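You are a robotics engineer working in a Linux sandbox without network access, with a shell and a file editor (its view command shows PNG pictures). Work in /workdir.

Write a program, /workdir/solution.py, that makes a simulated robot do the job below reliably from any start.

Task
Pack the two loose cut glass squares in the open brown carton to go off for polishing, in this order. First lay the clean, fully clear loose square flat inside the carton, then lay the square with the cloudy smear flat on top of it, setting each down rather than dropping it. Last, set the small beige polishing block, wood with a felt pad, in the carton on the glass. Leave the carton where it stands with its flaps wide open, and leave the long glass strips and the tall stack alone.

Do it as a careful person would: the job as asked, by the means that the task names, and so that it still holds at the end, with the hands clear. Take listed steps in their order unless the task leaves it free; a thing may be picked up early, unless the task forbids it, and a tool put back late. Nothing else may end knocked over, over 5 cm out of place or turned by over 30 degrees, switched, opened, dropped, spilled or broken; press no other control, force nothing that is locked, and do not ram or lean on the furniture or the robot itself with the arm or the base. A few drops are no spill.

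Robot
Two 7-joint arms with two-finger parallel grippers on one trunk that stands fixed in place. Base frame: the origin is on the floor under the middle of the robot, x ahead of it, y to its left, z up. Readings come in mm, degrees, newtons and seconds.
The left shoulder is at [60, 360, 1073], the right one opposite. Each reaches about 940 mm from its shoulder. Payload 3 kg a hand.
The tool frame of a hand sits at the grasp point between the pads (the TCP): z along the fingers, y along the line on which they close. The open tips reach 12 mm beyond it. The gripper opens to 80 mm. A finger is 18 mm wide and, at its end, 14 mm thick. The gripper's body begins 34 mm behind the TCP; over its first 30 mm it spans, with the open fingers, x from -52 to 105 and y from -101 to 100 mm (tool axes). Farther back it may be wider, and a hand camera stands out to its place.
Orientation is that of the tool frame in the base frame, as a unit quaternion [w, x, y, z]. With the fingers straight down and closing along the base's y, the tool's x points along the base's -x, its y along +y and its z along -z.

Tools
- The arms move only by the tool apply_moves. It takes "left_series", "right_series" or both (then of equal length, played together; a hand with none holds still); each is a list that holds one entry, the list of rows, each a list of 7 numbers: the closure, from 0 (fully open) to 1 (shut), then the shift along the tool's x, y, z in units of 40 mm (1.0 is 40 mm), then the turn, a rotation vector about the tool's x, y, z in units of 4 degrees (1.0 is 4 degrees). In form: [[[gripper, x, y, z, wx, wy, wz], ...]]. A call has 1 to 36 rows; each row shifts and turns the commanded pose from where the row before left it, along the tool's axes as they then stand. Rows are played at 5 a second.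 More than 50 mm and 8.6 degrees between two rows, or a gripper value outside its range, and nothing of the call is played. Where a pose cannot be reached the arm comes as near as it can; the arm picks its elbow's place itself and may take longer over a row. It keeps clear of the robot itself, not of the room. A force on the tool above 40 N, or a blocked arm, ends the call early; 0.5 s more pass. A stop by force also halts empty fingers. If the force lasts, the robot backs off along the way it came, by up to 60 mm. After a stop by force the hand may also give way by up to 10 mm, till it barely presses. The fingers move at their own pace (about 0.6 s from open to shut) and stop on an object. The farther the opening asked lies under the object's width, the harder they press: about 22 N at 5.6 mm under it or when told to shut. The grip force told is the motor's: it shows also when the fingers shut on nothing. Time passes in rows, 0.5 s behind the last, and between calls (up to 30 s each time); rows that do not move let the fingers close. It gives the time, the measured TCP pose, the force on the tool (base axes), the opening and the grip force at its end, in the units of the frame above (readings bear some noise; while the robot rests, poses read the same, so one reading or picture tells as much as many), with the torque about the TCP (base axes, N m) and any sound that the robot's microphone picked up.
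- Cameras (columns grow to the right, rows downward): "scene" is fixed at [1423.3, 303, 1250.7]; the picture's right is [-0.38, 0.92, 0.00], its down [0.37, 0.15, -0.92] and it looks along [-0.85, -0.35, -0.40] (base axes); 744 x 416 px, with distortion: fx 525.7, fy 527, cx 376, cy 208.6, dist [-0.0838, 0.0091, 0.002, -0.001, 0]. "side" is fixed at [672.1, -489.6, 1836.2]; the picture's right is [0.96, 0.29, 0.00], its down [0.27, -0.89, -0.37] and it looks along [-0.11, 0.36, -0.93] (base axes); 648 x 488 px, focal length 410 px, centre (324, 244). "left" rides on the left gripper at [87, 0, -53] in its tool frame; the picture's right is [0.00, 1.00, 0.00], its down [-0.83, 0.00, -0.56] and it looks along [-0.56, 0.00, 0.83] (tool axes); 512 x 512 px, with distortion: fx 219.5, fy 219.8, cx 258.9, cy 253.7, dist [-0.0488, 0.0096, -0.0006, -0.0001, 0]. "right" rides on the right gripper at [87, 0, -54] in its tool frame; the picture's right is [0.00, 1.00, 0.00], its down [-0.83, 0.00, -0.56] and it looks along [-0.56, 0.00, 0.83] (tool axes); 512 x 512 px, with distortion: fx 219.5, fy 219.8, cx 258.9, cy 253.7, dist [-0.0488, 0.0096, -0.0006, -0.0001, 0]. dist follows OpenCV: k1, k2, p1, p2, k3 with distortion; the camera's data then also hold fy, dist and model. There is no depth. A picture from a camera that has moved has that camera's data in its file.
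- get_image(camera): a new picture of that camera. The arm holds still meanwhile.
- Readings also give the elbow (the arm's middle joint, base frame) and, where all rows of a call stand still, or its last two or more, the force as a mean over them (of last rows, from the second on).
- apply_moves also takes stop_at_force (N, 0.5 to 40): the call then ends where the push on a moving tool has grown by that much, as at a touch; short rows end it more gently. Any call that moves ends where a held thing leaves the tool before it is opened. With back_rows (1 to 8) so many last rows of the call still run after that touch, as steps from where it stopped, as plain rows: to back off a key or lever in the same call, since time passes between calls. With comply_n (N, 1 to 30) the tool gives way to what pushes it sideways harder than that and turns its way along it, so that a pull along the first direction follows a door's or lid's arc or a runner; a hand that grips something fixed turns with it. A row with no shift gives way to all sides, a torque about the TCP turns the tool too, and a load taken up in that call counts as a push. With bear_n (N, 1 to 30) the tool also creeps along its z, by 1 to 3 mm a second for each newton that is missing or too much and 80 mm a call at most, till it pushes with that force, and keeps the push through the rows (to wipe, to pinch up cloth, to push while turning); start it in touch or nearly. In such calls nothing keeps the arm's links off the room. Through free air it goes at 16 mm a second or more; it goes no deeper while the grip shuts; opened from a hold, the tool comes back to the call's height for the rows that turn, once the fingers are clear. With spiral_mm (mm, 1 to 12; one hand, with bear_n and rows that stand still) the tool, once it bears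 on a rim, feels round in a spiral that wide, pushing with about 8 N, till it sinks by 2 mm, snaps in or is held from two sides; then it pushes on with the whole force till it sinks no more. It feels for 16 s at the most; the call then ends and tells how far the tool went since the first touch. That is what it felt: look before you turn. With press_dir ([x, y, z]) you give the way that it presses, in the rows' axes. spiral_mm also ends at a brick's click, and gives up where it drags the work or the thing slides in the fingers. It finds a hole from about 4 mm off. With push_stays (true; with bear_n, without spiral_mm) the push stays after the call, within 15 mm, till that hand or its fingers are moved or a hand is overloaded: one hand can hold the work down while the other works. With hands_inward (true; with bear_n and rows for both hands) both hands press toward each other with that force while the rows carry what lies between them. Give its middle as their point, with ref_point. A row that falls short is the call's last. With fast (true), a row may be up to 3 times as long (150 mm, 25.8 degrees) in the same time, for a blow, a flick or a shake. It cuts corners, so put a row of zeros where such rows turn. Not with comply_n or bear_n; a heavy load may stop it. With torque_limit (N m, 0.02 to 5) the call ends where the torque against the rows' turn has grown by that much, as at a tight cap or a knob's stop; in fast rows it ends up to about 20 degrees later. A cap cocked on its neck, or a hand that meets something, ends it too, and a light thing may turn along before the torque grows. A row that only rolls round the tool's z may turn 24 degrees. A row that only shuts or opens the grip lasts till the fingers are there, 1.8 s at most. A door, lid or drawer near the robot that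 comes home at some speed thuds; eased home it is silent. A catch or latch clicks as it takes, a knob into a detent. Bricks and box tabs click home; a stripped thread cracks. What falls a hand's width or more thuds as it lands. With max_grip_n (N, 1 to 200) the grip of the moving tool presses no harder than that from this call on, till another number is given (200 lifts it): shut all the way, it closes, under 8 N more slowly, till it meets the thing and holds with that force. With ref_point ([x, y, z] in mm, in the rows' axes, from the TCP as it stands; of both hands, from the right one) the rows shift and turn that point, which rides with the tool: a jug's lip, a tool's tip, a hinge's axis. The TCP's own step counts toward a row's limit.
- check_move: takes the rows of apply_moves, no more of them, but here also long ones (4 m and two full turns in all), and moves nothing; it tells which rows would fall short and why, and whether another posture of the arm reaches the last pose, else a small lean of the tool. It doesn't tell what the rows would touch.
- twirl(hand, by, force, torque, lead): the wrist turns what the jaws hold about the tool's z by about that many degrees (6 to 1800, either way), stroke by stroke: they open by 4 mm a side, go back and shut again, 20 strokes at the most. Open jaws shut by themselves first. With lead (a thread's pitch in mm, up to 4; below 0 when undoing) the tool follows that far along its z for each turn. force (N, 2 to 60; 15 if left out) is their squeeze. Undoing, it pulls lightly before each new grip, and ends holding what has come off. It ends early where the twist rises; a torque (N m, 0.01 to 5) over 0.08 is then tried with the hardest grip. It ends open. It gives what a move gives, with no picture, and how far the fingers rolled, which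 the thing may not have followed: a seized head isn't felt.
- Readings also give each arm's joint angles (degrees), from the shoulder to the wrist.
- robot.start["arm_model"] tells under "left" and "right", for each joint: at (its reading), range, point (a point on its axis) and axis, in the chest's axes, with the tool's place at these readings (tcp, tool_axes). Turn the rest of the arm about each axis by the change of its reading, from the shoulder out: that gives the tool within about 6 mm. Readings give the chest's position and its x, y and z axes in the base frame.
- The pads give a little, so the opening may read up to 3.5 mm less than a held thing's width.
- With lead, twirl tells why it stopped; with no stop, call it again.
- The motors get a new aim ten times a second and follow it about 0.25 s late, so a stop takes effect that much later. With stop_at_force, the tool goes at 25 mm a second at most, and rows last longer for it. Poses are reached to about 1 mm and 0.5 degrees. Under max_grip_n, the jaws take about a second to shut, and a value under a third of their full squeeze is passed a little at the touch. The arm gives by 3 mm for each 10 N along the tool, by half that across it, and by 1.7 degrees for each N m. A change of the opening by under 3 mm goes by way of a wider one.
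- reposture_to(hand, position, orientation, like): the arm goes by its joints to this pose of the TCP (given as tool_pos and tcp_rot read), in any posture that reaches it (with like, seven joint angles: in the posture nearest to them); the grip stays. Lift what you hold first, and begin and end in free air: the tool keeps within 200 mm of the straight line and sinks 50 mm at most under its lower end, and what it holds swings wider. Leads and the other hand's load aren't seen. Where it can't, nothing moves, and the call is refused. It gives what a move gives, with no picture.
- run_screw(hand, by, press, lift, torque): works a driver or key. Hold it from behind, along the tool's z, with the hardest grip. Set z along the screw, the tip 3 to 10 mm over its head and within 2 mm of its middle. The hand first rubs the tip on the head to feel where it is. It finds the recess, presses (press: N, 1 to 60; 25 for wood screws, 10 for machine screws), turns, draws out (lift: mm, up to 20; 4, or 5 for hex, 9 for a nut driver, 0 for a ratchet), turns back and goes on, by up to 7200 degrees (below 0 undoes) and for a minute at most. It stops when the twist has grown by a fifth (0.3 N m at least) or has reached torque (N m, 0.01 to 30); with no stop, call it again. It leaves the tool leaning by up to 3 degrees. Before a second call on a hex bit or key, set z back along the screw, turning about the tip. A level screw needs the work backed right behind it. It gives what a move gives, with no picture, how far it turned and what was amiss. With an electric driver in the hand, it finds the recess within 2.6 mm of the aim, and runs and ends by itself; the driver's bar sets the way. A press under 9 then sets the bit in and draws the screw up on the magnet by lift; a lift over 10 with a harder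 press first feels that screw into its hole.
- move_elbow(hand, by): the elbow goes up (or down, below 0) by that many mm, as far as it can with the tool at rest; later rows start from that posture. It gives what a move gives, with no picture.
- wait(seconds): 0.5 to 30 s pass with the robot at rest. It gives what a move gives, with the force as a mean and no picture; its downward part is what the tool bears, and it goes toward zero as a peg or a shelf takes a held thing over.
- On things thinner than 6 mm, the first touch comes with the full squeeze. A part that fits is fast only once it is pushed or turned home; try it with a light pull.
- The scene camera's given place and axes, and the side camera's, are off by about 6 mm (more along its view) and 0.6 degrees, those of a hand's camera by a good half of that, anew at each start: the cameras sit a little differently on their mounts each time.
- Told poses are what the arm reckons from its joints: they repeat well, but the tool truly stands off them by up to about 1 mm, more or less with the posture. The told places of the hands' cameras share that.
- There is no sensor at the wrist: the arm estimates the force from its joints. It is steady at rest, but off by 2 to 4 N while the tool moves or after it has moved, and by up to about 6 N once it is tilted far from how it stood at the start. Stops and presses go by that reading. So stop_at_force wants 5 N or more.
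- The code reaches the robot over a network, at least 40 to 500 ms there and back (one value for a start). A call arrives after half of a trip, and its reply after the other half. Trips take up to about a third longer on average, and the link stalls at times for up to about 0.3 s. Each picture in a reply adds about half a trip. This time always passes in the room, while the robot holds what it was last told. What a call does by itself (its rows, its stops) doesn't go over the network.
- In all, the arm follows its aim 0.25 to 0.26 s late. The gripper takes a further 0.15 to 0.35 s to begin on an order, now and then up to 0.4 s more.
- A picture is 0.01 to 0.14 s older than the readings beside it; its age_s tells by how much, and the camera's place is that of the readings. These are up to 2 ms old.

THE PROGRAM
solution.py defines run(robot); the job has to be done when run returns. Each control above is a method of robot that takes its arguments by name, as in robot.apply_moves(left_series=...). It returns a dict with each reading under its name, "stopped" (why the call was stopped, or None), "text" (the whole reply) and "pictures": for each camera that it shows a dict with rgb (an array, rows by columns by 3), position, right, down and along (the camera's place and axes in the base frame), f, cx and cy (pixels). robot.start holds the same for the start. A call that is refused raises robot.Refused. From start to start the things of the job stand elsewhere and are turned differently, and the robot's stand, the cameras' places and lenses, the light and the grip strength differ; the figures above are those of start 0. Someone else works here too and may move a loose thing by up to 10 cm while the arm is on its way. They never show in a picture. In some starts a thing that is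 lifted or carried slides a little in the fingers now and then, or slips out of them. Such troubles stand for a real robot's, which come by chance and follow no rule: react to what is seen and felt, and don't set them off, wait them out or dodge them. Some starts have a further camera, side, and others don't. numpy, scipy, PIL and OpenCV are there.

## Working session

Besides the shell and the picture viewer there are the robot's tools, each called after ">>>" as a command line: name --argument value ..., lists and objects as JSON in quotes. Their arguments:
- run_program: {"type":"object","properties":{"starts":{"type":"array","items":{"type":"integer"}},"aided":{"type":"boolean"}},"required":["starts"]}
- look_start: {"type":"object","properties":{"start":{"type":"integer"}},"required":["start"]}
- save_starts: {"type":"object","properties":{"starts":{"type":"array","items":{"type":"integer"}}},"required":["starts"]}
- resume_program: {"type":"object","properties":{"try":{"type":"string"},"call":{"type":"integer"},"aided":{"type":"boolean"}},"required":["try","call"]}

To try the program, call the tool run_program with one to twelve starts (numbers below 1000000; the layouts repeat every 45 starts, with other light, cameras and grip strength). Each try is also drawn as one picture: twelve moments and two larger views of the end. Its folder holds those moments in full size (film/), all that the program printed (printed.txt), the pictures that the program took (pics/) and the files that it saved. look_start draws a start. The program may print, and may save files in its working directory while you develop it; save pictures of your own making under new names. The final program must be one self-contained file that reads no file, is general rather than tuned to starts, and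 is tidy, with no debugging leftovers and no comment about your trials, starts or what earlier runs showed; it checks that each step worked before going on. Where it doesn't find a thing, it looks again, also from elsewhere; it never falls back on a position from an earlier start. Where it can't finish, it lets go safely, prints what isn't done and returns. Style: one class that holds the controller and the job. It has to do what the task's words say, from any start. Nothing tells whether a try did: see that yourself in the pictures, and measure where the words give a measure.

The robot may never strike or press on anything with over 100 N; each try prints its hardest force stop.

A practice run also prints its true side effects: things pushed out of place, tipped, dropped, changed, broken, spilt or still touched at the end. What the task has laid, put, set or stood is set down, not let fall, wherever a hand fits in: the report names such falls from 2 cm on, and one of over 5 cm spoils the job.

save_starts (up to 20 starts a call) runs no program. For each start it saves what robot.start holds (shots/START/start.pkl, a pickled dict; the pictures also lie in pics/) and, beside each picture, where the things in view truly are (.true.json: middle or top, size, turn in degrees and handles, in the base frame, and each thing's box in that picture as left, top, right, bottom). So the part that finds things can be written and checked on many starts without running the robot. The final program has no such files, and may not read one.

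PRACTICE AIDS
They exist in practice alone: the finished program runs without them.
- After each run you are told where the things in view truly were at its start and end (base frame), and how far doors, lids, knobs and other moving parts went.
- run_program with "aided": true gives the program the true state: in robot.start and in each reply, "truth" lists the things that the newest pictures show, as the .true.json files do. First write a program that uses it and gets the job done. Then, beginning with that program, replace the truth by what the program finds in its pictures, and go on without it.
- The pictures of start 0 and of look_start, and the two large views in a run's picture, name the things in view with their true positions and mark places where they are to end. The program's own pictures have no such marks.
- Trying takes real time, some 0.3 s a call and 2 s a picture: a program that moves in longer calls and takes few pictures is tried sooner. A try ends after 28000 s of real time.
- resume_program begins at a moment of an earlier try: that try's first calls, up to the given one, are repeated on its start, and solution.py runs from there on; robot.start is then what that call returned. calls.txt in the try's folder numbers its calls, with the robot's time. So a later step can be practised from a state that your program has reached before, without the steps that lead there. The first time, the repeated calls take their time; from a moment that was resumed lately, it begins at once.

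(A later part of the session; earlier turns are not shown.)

>>> run_program --starts '[178,179,180,181,182,183,184,185,186,187,188,189]'

```text
start 178: the program ran to its end; ended at 318 s after 120 calls; force stops 0; side effects: none; picture: runs/065_start178/film.png
truly, at the start (base frame, mm): single glass square middle [687.0, -251.0, 802.0], turned -116.0 degrees; small carton top [896.0, 347.0, 804.0], turned 101.0 degrees; smeared glass square middle [626.0, -555.0, 802.0], turned 130.0 degrees; felt polishing block middle [700.0, 368.0, 815.0], turned -10.0 degrees; carton back flap middle [801.0, 329.0, 886.0], turned to 150.0 degrees (shut 0.0, open 150.0); first square of the single glass strip middle [602.0, -47.0, 802.0], turned -91.0 degrees; second square of the single glass strip middle [711.0, -49.0, 802.0], turned -91.0 degrees; small carton middle [896.0, 347.0, 835.0], turned 101.0 degrees
truly, at the end (base frame, mm): single glass square middle [900.0, 329.0, 806.0], turned -169.0 degrees; small carton top [896.0, 345.0, 804.0], turned 101.0 degrees; smeared glass square middle [898.0, 330.0, 811.0], turned 101.0 degrees; felt polishing block middle [887.0, 340.0, 829.0], turned -168.0 degrees; carton back flap middle [802.0, 326.0, 886.0], turned to 150.0 degrees (shut 0.0, open 150.0); first square of the single glass strip middle [602.0, -47.0, 802.0], turned -91.0 degrees; second square of the single glass strip middle [711.0, -49.0, 802.0], turned -91.0 degrees
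truly, parts that move: carton back flap turns from 0 (shut) to 150 (open) degrees: 150 at the start, 150 to 150 on the way, 150 at the end; carton front flap turns from 0 (shut) to 150 (open) degrees: 150 at the start, 150 to 150 on the way, 150 at the end

start 179: the program ran to its end; ended at 271 s after 120 calls; force stops 0; side effects: none; picture: runs/065_start179/film.png
truly, at the start (base frame, mm): single glass square middle [618.0, -161.0, 802.0], turned -140.0 degrees; small carton top [927.0, 197.0, 804.0], turned 118.0 degrees; smeared glass square middle [570.0, -515.0, 802.0], turned -4.0 degrees; felt polishing block middle [668.0, 502.0, 815.0], turned -62.0 degrees; first square of the left glass strip middle [806.0, -338.0, 802.0], turned -90.0 degrees; second square of the single glass strip middle [661.0, 1.0, 802.0], turned -91.0 degrees; third square of the single glass strip middle [770.0, -1.0, 802.0], turned -91.0 degrees; first square of the single glass strip middle [552.0, 3.0, 802.0], turned -91.0 degrees; first square of the middle glass strip middle [806.0, -448.0, 802.0], turned -90.0 degrees; second square of the left glass strip middle [915.0, -338.0, 802.0], turned -90.0 degrees; carton back flap middle [842.0, 152.0, 886.0], turned to 150.0 degrees (shut 0.0, open 150.0); fourth square of the single glass strip middle [879.0, -2.0, 802.0], turned -91.0 degrees; second square of the middle glass strip middle [915.0, -447.0, 802.0], turned -90.0 degrees; first square of the right glass strip middle [807.0, -558.0, 802.0], turned -90.0 degrees
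truly, at the end (base frame, mm): single glass square middle [935.0, 179.0, 806.0], turned -151.0 degrees; small carton top [928.0, 193.0, 804.0], turned 119.0 degrees; smeared glass square middle [934.0, 179.0, 811.0], turned -61.0 degrees; felt polishing block middle [927.0, 187.0, 829.0], turned 172.0 degrees; first square of the single glass strip middle [552.0, 3.0, 802.0], turned -91.0 degrees; second square of the single glass strip middle [661.0, 1.0, 802.0], turned -91.0 degrees; carton back flap middle [844.0, 146.0, 886.0], turned to 150.0 degrees (shut 0.0, open 150.0); first square of the right glass strip middle [807.0, -558.0, 802.0], turned -90.0 degrees; first square of the middle glass strip middle [806.0, -448.0, 802.0], turned -90.0 degrees; third square of the single glass strip middle [770.0, -1.0, 802.0], turned -91.0 degrees
truly, parts that move: carton back flap turns from 0 (shut) to 150 (open) degrees: 150 at the start, 150 to 150 on the way, 150 at the end; carton front flap turns from 0 (shut) to 150 (open) degrees: 150 at the start, 150 to 150 on the way, 150 at the end

start 180: the program ran to its end; ended at 326 s after 129 calls; force stops 0; side effects: none; picture: runs/065_start180/film.png
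truly, at the start (base frame, mm): single glass square middle [614.0, -262.0, 802.0], turned -36.0 degrees; small carton top [863.0, 113.0, 804.0], turned 36.0 degrees; smeared glass square middle [564.0, -499.0, 802.0], turned -70.0 degrees; felt polishing block middle [734.0, 287.0, 815.0], turned 80.0 degrees; carton back flap middle [806.0, 191.0, 886.0], turned to 150.0 degrees (shut 0.0, open 150.0); small carton middle [863.0, 113.0, 835.0], turned 36.0 degrees; first square of the single glass strip middle [552.0, -47.0, 802.0], turned -91.0 degrees; carton front flap middle [920.0, 35.0, 886.0], turned to 150.0 degrees (shut 0.0, open 150.0); second square of the single glass strip middle [661.0, -49.0, 802.0], turned -91.0 degrees; third square of the single glass strip middle [770.0, -51.0, 802.0], turned -91.0 degrees
truly, at the end (base frame, mm): single glass square middle [876.0, 123.0, 806.0], turned 36.0 degrees; small carton top [864.0, 113.0, 804.0], turned 36.0 degrees; smeared glass square middle [876.0, 122.0, 811.0], turned -54.0 degrees; felt polishing block middle [863.0, 108.0, 829.0], turned 141.0 degrees; carton back flap middle [807.0, 191.0, 886.0], turned to 150.0 degrees (shut 0.0, open 150.0); first square of the single glass strip middle [552.0, -47.0, 802.0], turned -91.0 degrees; second square of the single glass strip middle [661.0, -49.0, 802.0], turned -91.0 degrees; first square of the middle glass strip middle [806.0, -498.0, 802.0], turned -90.0 degrees; first square of the right glass strip middle [807.0, -608.0, 802.0], turned -90.0 degrees; first square of the left glass strip middle [806.0, -388.0, 802.0], turned -90.0 degrees
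truly, parts that move: carton back flap turns from 0 (shut) to 150 (open) degrees: 150 at the start, 150 to 150 on the way, 150 at the end; carton front flap turns from 0 (shut) to 150 (open) degrees: 150 at the start, 150 to 150 on the way, 150 at the end

start 181: the program ran to its end; ended at 287 s after 112 calls; force stops 0; side effects: none; picture: runs/065_start181/film.png
truly, at the start (base frame, mm): single glass square middle [794.0, -119.0, 802.0], turned -32.0 degrees; small carton top [869.0, 339.0, 804.0], turned 158.0 degrees; smeared glass square middle [675.0, -331.0, 802.0], turned -8.0 degrees; felt polishing block middle [662.0, 340.0, 815.0], turned -79.0 degrees; carton back flap middle [834.0, 249.0, 886.0], turned to 150.0 degrees (shut 0.0, open 150.0); first square of the left glass strip middle [856.0, -288.0, 802.0], turned -90.0 degrees; first square of the single glass strip middle [603.0, 53.0, 802.0], turned -91.0 degrees; first square of the middle glass strip middle [856.0, -398.0, 802.0], turned -90.0 degrees; second square of the single glass strip middle [711.0, 51.0, 802.0], turned -91.0 degrees; small carton middle [869.0, 339.0, 835.0], turned 158.0 degrees; first square of the right glass strip middle [857.0, -508.0, 802.0], turned -90.0 degrees; second square of the left glass strip middle [965.0, -288.0, 802.0], turned -90.0 degrees; third square of the single glass strip middle [820.0, 49.0, 802.0], turned -91.0 degrees; carton front flap middle [905.0, 428.0, 886.0], turned to 150.0 degrees (shut 0.0, open 150.0)
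truly, at the end (base frame, mm): single glass square middle [885.0, 332.0, 806.0], turned -22.0 degrees; small carton top [871.0, 338.0, 804.0], turned 158.0 degrees; smeared glass square middle [886.0, 333.0, 811.0], turned -22.0 degrees; felt polishing block middle [859.0, 341.0, 829.0], turned -139.0 degrees; first square of the single glass strip middle [603.0, 53.0, 802.0], turned -91.0 degrees; second square of the single glass strip middle [711.0, 51.0, 802.0], turned -91.0 degrees; carton back flap middle [835.0, 249.0, 886.0], turned to 150.0 degrees (shut 0.0, open 150.0)
truly, parts that move: carton back flap turns from 0 (shut) to 150 (open) degrees: 150 at the start, 150 to 150 on the way, 150 at the end; carton front flap turns from 0 (shut) to 150 (open) degrees: 150 at the start, 150 to 150 on the way, 150 at the end

start 182: the program ran to its end; ended at 287 s after 128 calls; force stops 0; side effects: none; picture: runs/065_start182/film.png
truly, at the start (base frame, mm): single glass square middle [790.0, -115.0, 802.0], turned -122.0 degrees; small carton top [657.0, 230.0, 804.0], turned 133.0 degrees; smeared glass square middle [670.0, -339.0, 802.0], turned -14.0 degrees; felt polishing block middle [859.0, 367.0, 815.0], turned -79.0 degrees; carton back flap middle [586.0, 165.0, 886.0], turned to 150.0 degrees (shut 0.0, open 150.0); carton front flap middle [728.0, 295.0, 886.0], turned to 150.0 degrees (shut 0.0, open 150.0); small carton middle [657.0, 230.0, 835.0], turned 133.0 degrees; first square of the left glass strip middle [806.0, -288.0, 802.0], turned -90.0 degrees; second square of the single glass strip middle [661.0, 51.0, 802.0], turned -91.0 degrees; first square of the single glass strip middle [552.0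, 53.0, 802.0], turned -91.0 degrees; first square of the middle glass strip middle [806.0, -398.0, 802.0], turned -90.0 degrees; third square of the single glass strip middle [770.0, 49.0, 802.0], turned -91.0 degrees
truly, at the end (base frame, mm): single glass square middle [670.0, 219.0, 806.0], turned -137.0 degrees; small carton top [658.0, 229.0, 804.0], turned 133.0 degrees; smeared glass square middle [669.0, 218.0, 811.0], turned -47.0 degrees; felt polishing block middle [671.0, 229.0, 829.0], turned 43.0 degrees; carton back flap middle [587.0, 164.0, 886.0], turned to 150.0 degrees (shut 0.0, open 150.0); small carton middle [658.0, 229.0, 835.0], turned 133.0 degrees; carton front flap middle [729.0, 294.0, 886.0], turned to 150.0 degrees (shut 0.0, open 150.0); first square of the single glass strip middle [552.0, 53.0, 802.0], turned -91.0 degrees; second square of the single glass strip middle [661.0, 51.0, 802.0], turned -91.0 degrees; first square of the right glass strip middle [807.0, -508.0, 802.0], turned -90.0 degrees; third square of the single glass strip middle [770.0, 49.0, 802.0], turned -91.0 degrees; first square of the middle glass strip middle [806.0, -398.0, 802.0], turned -90.0 degrees
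truly, parts that move: carton back flap turns from 0 (shut) to 150 (open) degrees: 150 at the start, 150 to 150 on the way, 150 at the end; carton front flap turns from 0 (shut) to 150 (open) degrees: 150 at the start, 150 to 150 on the way, 150 at the end

start 183: the program ran to its end; ended at 427 s after 151 calls; force stops 0; side effects: none; picture: runs/065_start183/film.png
truly, at the start (base frame, mm): single glass square middle [730.0, -243.0, 802.0], turned -58.0 degrees; small carton top [889.0, 190.0, 804.0], turned -10.0 degrees; smeared glass square middle [600.0, -407.0, 802.0], turned -168.0 degrees; felt polishing block middle [859.0, 336.0, 815.0], turned -44.0 degrees; carton back flap middle [905.0, 285.0, 886.0], turned to 150.0 degrees (shut 0.0, open 150.0); carton front flap middle [873.0, 95.0, 886.0], turned to 150.0 degrees (shut 0.0, open 150.0); first square of the single glass strip middle [552.0, -47.0, 802.0], turned -91.0 degrees; small carton middle [889.0, 190.0, 835.0], turned -10.0 degrees; second square of the single glass strip middle [661.0, -49.0, 802.0], turned -91.0 degrees; third square of the single glass strip middle [770.0, -51.0, 802.0], turned -91.0 degrees; first square of the left glass strip middle [806.0, -388.0, 802.0], turned -90.0 degrees
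truly, at the end (base frame, mm): single glass square middle [905.0, 187.0, 806.0], turned -100.0 degrees; small carton top [890.0, 190.0, 804.0], turned -10.0 degrees; smeared glass square middle [905.0, 186.0, 811.0], turned 170.0 degrees; felt polishing block middle [876.0, 192.0, 829.0], turned 115.0 degrees; first square of the single glass strip middle [552.0, -47.0, 802.0], turned -91.0 degrees; second square of the single glass strip middle [661.0, -49.0, 802.0], turned -91.0 degrees; first square of the middle glass strip middle [806.0, -498.0, 802.0], turned -90.0 degrees; first square of the right glass strip middle [807.0, -608.0, 802.0], turned -90.0 degrees; first square of the left glass strip middle [806.0, -388.0, 802.0], turned -90.0 degrees; carton front flap middle [873.0, 95.0, 886.0], turned to 150.0 degrees (shut 0.0, open 150.0)
truly, parts that move: carton back flap turns from 0 (shut) to 150 (open) degrees: 150 at the start, 150 to 150 on the way, 150 at the end; carton front flap turns from 0 (shut) to 150 (open) degrees: 150 at the start, 150 to 150 on the way, 150 at the end

start 184: the program ran to its end; ended at 265 s after 113 calls; force stops 0; side effects: none; picture: runs/065_start184/film.png
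truly, at the start (base frame, mm): single glass square middle [621.0, -205.0, 802.0], turned 169.0 degrees; small carton top [846.0, 314.0, 804.0], turned 151.0 degrees; smeared glass square middle [583.0, -488.0, 802.0], turned 139.0 degrees; felt polishing block middle [647.0, 493.0, 815.0], turned 85.0 degrees; carton back flap middle [799.0, 230.0, 886.0], turned to 150.0 degrees (shut 0.0, open 150.0); small carton middle [846.0, 314.0, 835.0], turned 151.0 degrees; carton front flap middle [893.0, 398.0, 886.0], turned to 150.0 degrees (shut 0.0, open 150.0); first square of the single glass strip middle [552.0, 3.0, 802.0], turned -91.0 degrees; second square of the single glass strip middle [661.0, 1.0, 802.0], turned -91.0 degrees; third square of the single glass strip middle [770.0, -1.0, 802.0], turned -91.0 degrees
truly, at the end (base frame, mm): single glass square middle [861.0, 306.0, 806.0], turned 151.0 degrees; small carton top [847.0, 313.0, 804.0], turned 151.0 degrees; smeared glass square middle [861.0, 305.0, 811.0], turned 151.0 degrees; felt polishing block middle [852.0, 311.0, 829.0], turned -124.0 degrees; first square of the single glass strip middle [552.0, 3.0, 802.0], turned -91.0 degrees; carton back flap middle [800.0, 229.0, 886.0], turned to 150.0 degrees (shut 0.0, open 150.0); second square of the single glass strip middle [661.0, 1.0, 802.0], turned -91.0 degrees; first square of the right glass strip middle [807.0, -558.0, 802.0], turned -90.0 degrees; first square of the middle glass strip middle [806.0, -448.0, 802.0], turned -90.0 degrees; third square of the single glass strip middle [770.0, -1.0, 802.0], turned -91.0 degrees
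truly, parts that move: carton back flap turns from 0 (shut) to 150 (open) degrees: 150 at the start, 150 to 150 on the way, 150 at the end; carton front flap turns from 0 (shut) to 150 (open) degrees: 150 at the start, 150 to 150 on the way, 150 at the end

start 185: the program ran to its end; ended at 313 s after 129 calls; force stops 0; side effects: none; picture: runs/065_start185/film.png
truly, at the start (base frame, mm): single glass square middle [687.0, -226.0, 802.0], turned 111.0 degrees; small carton top [571.0, 246.0, 804.0], turned 52.0 degrees; smeared glass square middle [549.0, -465.0, 802.0], turned -85.0 degrees; felt polishing block middle [768.0, 417.0, 815.0], turned 28.0 degrees; carton front flap middle [647.0, 187.0, 886.0], turned to 150.0 degrees (shut 0.0, open 150.0); carton back flap middle [495.0, 305.0, 886.0], turned to 150.0 degrees (shut 0.0, open 150.0); small carton middle [571.0, 246.0, 835.0], turned 52.0 degrees; first square of the left glass strip middle [756.0, -388.0, 802.0], turned -90.0 degrees; second square of the single glass strip middle [611.0, -49.0, 802.0], turned -91.0 degrees; first square of the single glass strip middle [502.0, -47.0, 802.0], turned -91.0 degrees; third square of the single glass strip middle [720.0, -51.0, 802.0], turned -91.0 degrees; first square of the middle glass strip middle [756.0, -498.0, 802.0], turned -90.0 degrees; top square of the stack middle [875.0, 615.0, 973.0], turned -89.0 degrees; stacked glass square middle [877.0, 615.0, 968.0], turned -90.0 degrees; stacked glass square middle [874.0, 617.0, 963.0], turned -90.0 degrees; stacked glass square middle [874.0, 614.0, 953.0], turned -89.0 degrees
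truly, at the end (base frame, mm): single glass square middle [582.0, 258.0, 806.0], turned 142.0 degrees; small carton top [572.0, 246.0, 804.0], turned 52.0 degrees; smeared glass square middle [580.0, 258.0, 811.0], turned -38.0 degrees; felt polishing block middle [581.0, 248.0, 829.0], turned -38.0 degrees; carton back flap middle [495.0, 305.0, 886.0], turned to 150.0 degrees (shut 0.0, open 150.0); carton front flap middle [648.0, 188.0, 886.0], turned to 150.0 degrees (shut 0.0, open 150.0); small carton middle [572.0, 246.0, 835.0], turned 52.0 degrees; first square of the single glass strip middle [502.0, -47.0, 802.0], turned -91.0 degrees; first square of the middle glass strip middle [756.0, -498.0, 802.0], turned -90.0 degrees; first square of the right glass strip middle [757.0, -608.0, 802.0], turned -90.0 degrees; second square of the single glass strip middle [611.0, -49.0, 802.0], turned -91.0 degrees; first square of the left glass strip middle [756.0, -388.0, 802.0], turned -90.0 degrees; third square of the single glass strip middle [720.0, -51.0, 802.0], turned -91.0 degrees
truly, parts that move: carton front flap turns from 0 (shut) to 150 (open) degrees: 150 at the start, 150 to 150 on the way, 150 at the end; carton back flap turns from 0 (shut) to 150 (open) degrees: 150 at the start, 150 to 150 on the way, 150 at the end

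start 186: the program ran to its end; ended at 289 s after 127 calls; force stops 0; side effects: none; picture: runs/065_start186/film.png
truly, at the start (base frame, mm): single glass square middle [541.0, -138.0, 802.0], turned 137.0 degrees; small carton top [668.0, 164.0, 804.0], turned -26.0 degrees; smeared glass square middle [555.0, -359.0, 802.0], turned 0.0 degrees; felt polishing block middle [628.0, 379.0, 815.0], turned 35.0 degrees; first square of the single glass strip middle [502.0, 3.0, 802.0], turned -91.0 degrees; carton back flap middle [711.0, 250.0, 886.0], turned to 150.0 degrees (shut 0.0, open 150.0); second square of the single glass strip middle [611.0, 1.0, 802.0], turned -91.0 degrees; carton front flap middle [625.0, 77.0, 886.0], turned to 150.0 degrees (shut 0.0, open 150.0); small carton middle [668.0, 164.0, 835.0], turned -26.0 degrees; first square of the left glass strip middle [756.0, -338.0, 802.0], turned -90.0 degrees; third square of the single glass strip middle [720.0, -1.0, 802.0], turned -91.0 degrees; first square of the middle glass strip middle [756.0, -448.0, 802.0], turned -90.0 degrees
truly, at the end (base frame, mm): single glass square middle [685.0, 157.0, 806.0], turned 154.0 degrees; small carton top [670.0, 163.0, 804.0], turned -26.0 degrees; smeared glass square middle [684.0, 158.0, 811.0], turned -26.0 degrees; felt polishing block middle [678.0, 170.0, 829.0], turned -116.0 degrees; carton front flap middle [628.0, 77.0, 886.0], turned to 150.0 degrees (shut 0.0, open 150.0); carton back flap middle [712.0, 250.0, 886.0], turned to 150.0 degrees (shut 0.0, open 150.0); small carton middle [670.0, 163.0, 835.0], turned -26.0 degrees; first square of the single glass strip middle [502.0, 3.0, 802.0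], turned -91.0 degrees; second square of the single glass strip middle [611.0, 1.0, 802.0], turned -91.0 degrees; first square of the right glass strip middle [757.0, -558.0, 802.0], turned -90.0 degrees; first square of the middle glass strip middle [756.0, -448.0, 802.0], turned -90.0 degrees; third square of the single glass strip middle [720.0, -1.0, 802.0], turned -91.0 degrees; first square of the left glass strip middle [756.0, -338.0, 802.0], turned -90.0 degrees; first square of the short glass strip middle [774.0, -701.0, 802.0], turned -91.0 degrees
truly, parts that move: carton back flap turns from 0 (shut) to 150 (open) degrees: 150 at the start, 150 to 150 on the way, 150 at the end; carton front flap turns from 0 (shut) to 150 (open) degrees: 150 at the start, 150 to 150 on the way, 150 at the end

start 187: the program ran to its end; ended at 275 s after 112 calls; force stops 0; side effects: none; picture: runs/065_start187/film.png
truly, at the start (base frame, mm): single glass square middle [644.0, -219.0, 802.0], turned 74.0 degrees; small carton top [699.0, 203.0, 804.0], turned 147.0 degrees; smeared glass square middle [610.0, -564.0, 802.0], turned -24.0 degrees; felt polishing block middle [745.0, 405.0, 815.0], turned 143.0 degrees; carton back flap middle [647.0, 122.0, 886.0], turned to 150.0 degrees (shut 0.0, open 150.0); first square of the left glass strip middle [856.0, -338.0, 802.0], turned -90.0 degrees; carton front flap middle [751.0, 284.0, 886.0], turned to 150.0 degrees (shut 0.0, open 150.0); small carton middle [699.0, 203.0, 835.0], turned 147.0 degrees; first square of the single glass strip middle [602.0, 3.0, 802.0], turned -91.0 degrees; first square of the middle glass strip middle [856.0, -448.0, 802.0], turned -90.0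 degrees; second square of the single glass strip middle [711.0, 1.0, 802.0], turned -91.0 degrees; third square of the single glass strip middle [820.0, -1.0, 802.0], turned -91.0 degrees; second square of the left glass strip middle [965.0, -338.0, 802.0], turned -90.0 degrees
truly, at the end (base frame, mm): single glass square middle [714.0, 193.0, 806.0], turned 57.0 degrees; small carton top [701.0, 202.0, 804.0], turned 148.0 degrees; smeared glass square middle [714.0, 194.0, 811.0], turned -33.0 degrees; felt polishing block middle [706.0, 208.0, 829.0], turned -120.0 degrees; carton back flap middle [649.0, 120.0, 886.0], turned to 150.0 degrees (shut 0.0, open 150.0); carton front flap middle [753.0, 283.0, 886.0], turned to 150.0 degrees (shut 0.0, open 150.0); small carton middle [701.0, 202.0, 835.0], turned 148.0 degrees; first square of the single glass strip middle [602.0, 3.0, 802.0], turned -91.0 degrees; second square of the single glass strip middle [711.0, 1.0, 802.0], turned -91.0 degrees
truly, parts that move: carton back flap turns from 0 (shut) to 150 (open) degrees: 150 at the start, 150 to 150 on the way, 150 at the end; carton front flap turns from 0 (shut) to 150 (open) degrees: 150 at the start, 150 to 150 on the way, 150 at the end

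start 188: the program ran to its end; ended at 376 s after 151 calls; force stops 0; side effects: none; picture: runs/065_start188/film.png
truly, at the start (base frame, mm): single glass square middle [581.0, -121.0, 802.0], turned 83.0 degrees; small carton top [664.0, 236.0, 804.0], turned 101.0 degrees; smeared glass square middle [573.0, -466.0, 802.0], turned 127.0 degrees; felt polishing block middle [779.0, 520.0, 815.0], turned -164.0 degrees; carton back flap middle [569.0, 218.0, 886.0], turned to 150.0 degrees (shut 0.0, open 150.0); small carton middle [664.0, 236.0, 835.0], turned 101.0 degrees; carton front flap middle [759.0, 254.0, 886.0], turned to 150.0 degrees (shut 0.0, open 150.0); first square of the single glass strip middle [502.0, 3.0, 802.0], turned -91.0 degrees; second square of the single glass strip middle [611.0, 1.0, 802.0], turned -91.0 degrees; first square of the left glass strip middle [756.0, -338.0, 802.0], turned -90.0 degrees
truly, at the end (base frame, mm): single glass square middle [659.0, 252.0, 806.0], turned -169.0 degrees; small carton top [664.0, 237.0, 804.0], turned 101.0 degrees; smeared glass square middle [659.0, 251.0, 811.0], turned -79.0 degrees; felt polishing block middle [667.0, 243.0, 829.0], turned -169.0 degrees; carton back flap middle [569.0, 219.0, 886.0], turned to 150.0 degrees (shut 0.0, open 150.0); small carton middle [664.0, 237.0, 835.0], turned 101.0 degrees; carton front flap middle [758.0, 255.0, 886.0], turned to 150.0 degrees (shut 0.0, open 150.0); first square of the single glass strip middle [502.0, 3.0, 802.0], turned -91.0 degrees; second square of the single glass strip middle [611.0, 1.0, 802.0], turned -91.0 degrees; first square of the right glass strip middle [757.0, -558.0, 802.0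], turned -90.0 degrees; first square of the middle glass strip middle [756.0, -448.0, 802.0], turned -90.0 degrees; third square of the single glass strip middle [720.0, -1.0, 802.0], turned -91.0 degrees; first square of the left glass strip middle [756.0, -338.0, 802.0], turned -90.0 degrees; first square of the short glass strip middle [774.0, -701.0, 802.0], turned -91.0 degrees
truly, parts that move: carton back flap turns from 0 (shut) to 150 (open) degrees: 150 at the start, 150 to 150 on the way, 150 at the end; carton front flap turns from 0 (shut) to 150 (open) degrees: 150 at the start, 150 to 150 on the way, 150 at the end
A step failed: the left arm was stopped in row 23 (left hand): the held thing left the tool; the commanded pose is now the measured one.

start 189: the program ran to its end; ended at 315 s after 129 calls; force stops 0; side effects: none; picture: runs/065_start189/film.png
truly, at the start (base frame, mm): single glass square middle [508.0, -266.0, 802.0], turned 114.0 degrees; small carton top [886.0, 199.0, 804.0], turned 9.0 degrees; smeared glass square middle [578.0, -450.0, 802.0], turned -177.0 degrees; felt polishing block middle [743.0, 502.0, 815.0], turned -95.0 degrees; first square of the single glass strip middle [502.0, 3.0, 802.0], turned -91.0 degrees; second square of the single glass strip middle [611.0, 1.0, 802.0], turned -91.0 degrees; first square of the left glass strip middle [756.0, -338.0, 802.0], turned -90.0 degrees; third square of the single glass strip middle [720.0, -1.0, 802.0], turned -91.0 degrees; first square of the middle glass strip middle [756.0, -448.0, 802.0], turned -90.0 degrees; carton back flap middle [870.0, 294.0, 886.0], turned to 150.0 degrees (shut 0.0, open 150.0)
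truly, at the end (base frame, mm): single glass square middle [902.0, 200.0, 806.0], turned 100.0 degrees; small carton top [887.0, 199.0, 804.0], turned 9.0 degrees; smeared glass square middle [902.0, 200.0, 811.0], turned -170.0 degrees; felt polishing block middle [884.0, 201.0, 829.0], turned -59.0 degrees; first square of the single glass strip middle [502.0, 3.0, 802.0], turned -91.0 degrees; second square of the single glass strip middle [611.0, 1.0, 802.0], turned -91.0 degrees; first square of the right glass strip middle [757.0, -558.0, 802.0], turned -90.0 degrees; first square of the middle glass strip middle [756.0, -448.0, 802.0], turned -90.0 degrees; third square of the single glass strip middle [720.0, -1.0, 802.0], turned -91.0 degrees; first square of the left glass strip middle [756.0, -338.0, 802.0], turned -90.0 degrees; carton back flap middle [871.0, 294.0, 886.0], turned to 150.0 degrees (shut 0.0, open 150.0); first square of the short glass strip middle [774.0, -701.0, 802.0], turned -91.0 degrees
truly, parts that move: carton back flap turns from 0 (shut) to 150 (open) degrees: 150 at the start, 150 to 150 on the way, 150 at the end; carton front flap turns from 0 (shut) to 150 (open) degrees: 150 at the start, 150 to 150 on the way, 150 at the end
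```

```bash
cd /workdir && for d in 063_start172 063_start174 065_start188; do echo == $d; grep -n -i -E "stop|left the" runs/$d/calls.txt | head; tail -48 runs/$d/calls.txt | awk '{printf "%s:%s:%s ", $1,$2,substr($4,1,3)}'; echo; ls runs/$d/pics/*left.png | tail -14 | xargs -n1 basename | tr '\n' ' '; echo; done
python3 - <<'EOF'
from PIL import Image
import glob
rows=[]
for d in ('063_start172','063_start174','065_start188'):
    fs=sorted(glob.glob(f'/workdir/runs/{d}/pics/*_left.png'))[-12:]
    rows.append([Image.open(f).convert('RGB').resize((256,256)) for f in fs])
W=Image.new('RGB',(256*6,256*6))
for r,ims in enumerate(rows):
    for i,im in enumerate(ims): W.paste(im,(256*(i%6),256*(2*r+i//6)))
W.save('/workdir/slips_view.png')
EOF
```

```text
== 063_start172
98:222.6:app 99:223.8:app 100:225.8:app 101:227.3:app 102:231.3:app 103:231.4:get 104:237.7:app 105:237.9:get 106:257.4:app 107:258.9:app 108:259.2:get 109:261.2:app 110:263.3:app 111:266.4:app 112:267.9:app 113:272.7:app 114:272.9:get 115:275.5:app 116:275.7:get 117:278.0:app 118:278.2:get 119:280.8:app 120:280.9:get 121:283.6:app 122:283.7:get 123:288.2:app 124:288.4:get 125:292.7:app 126:292.9:get 127:297.3:app 128:297.5:get 129:318.4:app 130:318.6:get 131:338.9:app 132:340.4:app 133:340.6:get 134:342.6:app 135:344.5:app 136:348.6:app 137:352.5:app 138:354.6:app 139:356.5:app 140:359.0:app 141:360.5:app 142:364.1:app 143:364.3:get 144:368.2:app 145:369.7:app 
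129_left.png 132_left.png 136_left.png 143_left.png 145_left.png 147_left.png 149_left.png 151_left.png 154_left.png 156_left.png 158_left.png 161_left.png 165_left.png 176_left.png 
== 063_start174
106:228.0:app 107:229.2:app 108:231.2:app 109:232.6:app 110:234.6:app 111:234.7:get 112:239.7:app 113:239.8:get 114:258.0:app 115:259.4:app 116:259.5:get 117:261.6:app 118:263.4:app 119:265.8:app 120:267.2:app 121:271.4:app 122:271.5:get 123:274.1:app 124:274.2:get 125:280.4:app 126:280.5:get 127:283.1:app 128:283.2:get 129:285.6:app 130:285.7:get 131:290.0:app 132:290.1:get 133:294.4:app 134:294.5:get 135:298.8:app 136:298.9:get 137:321.4:app 138:321.5:get 139:340.3:app 140:341.7:app 141:341.8:get 142:343.7:app 143:345.5:app 144:352.4:app 145:356.2:app 146:358.2:app 147:360.0:app 148:362.4:app 149:363.8:app 150:370.3:app 151:370.4:get 152:376.6:app 153:378.0:app 
139_left.png 141_left.png 145_left.png 151_left.png 154_left.png 156_left.png 158_left.png 160_left.png 163_left.png 165_left.png 167_left.png 170_left.png 174_left.png 185_left.png 
== 065_start188
104:222.2:app 105:222.3:get 106:245.2:app 107:246.6:app 108:246.7:get 109:248.6:app 110:250.3:app 111:255.5:app 112:256.8:app 113:263.1:app 114:263.2:get 115:265.7:app 116:265.8:get 117:267.9:app 118:268.0:get 119:270.4:app 120:270.5:get 121:273.0:app 122:273.1:get 123:277.3:app 124:277.4:get 125:281.6:app 126:281.7:get 127:285.9:app 128:286.0:get 129:302.9:app 130:303.0:get 131:321.2:app 132:322.6:app 133:322.7:get 134:324.0:app 135:327.6:app 136:327.7:get 137:345.9:app 138:347.3:app 139:347.4:get 140:349.2:app 141:351.2:app 142:355.6:app 143:359.4:app 144:361.1:app 145:363.1:app 146:365.5:app 147:366.9:app 148:370.5:app 149:370.7:get 150:374.4:app 151:375.7:app 
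136_left.png 143_left.png 145_left.png 147_left.png 149_left.png 151_left.png 154_left.png 156_left.png 158_left.png 161_left.png 165_left.png 168_left.png 172_left.png 183_left.png 
```

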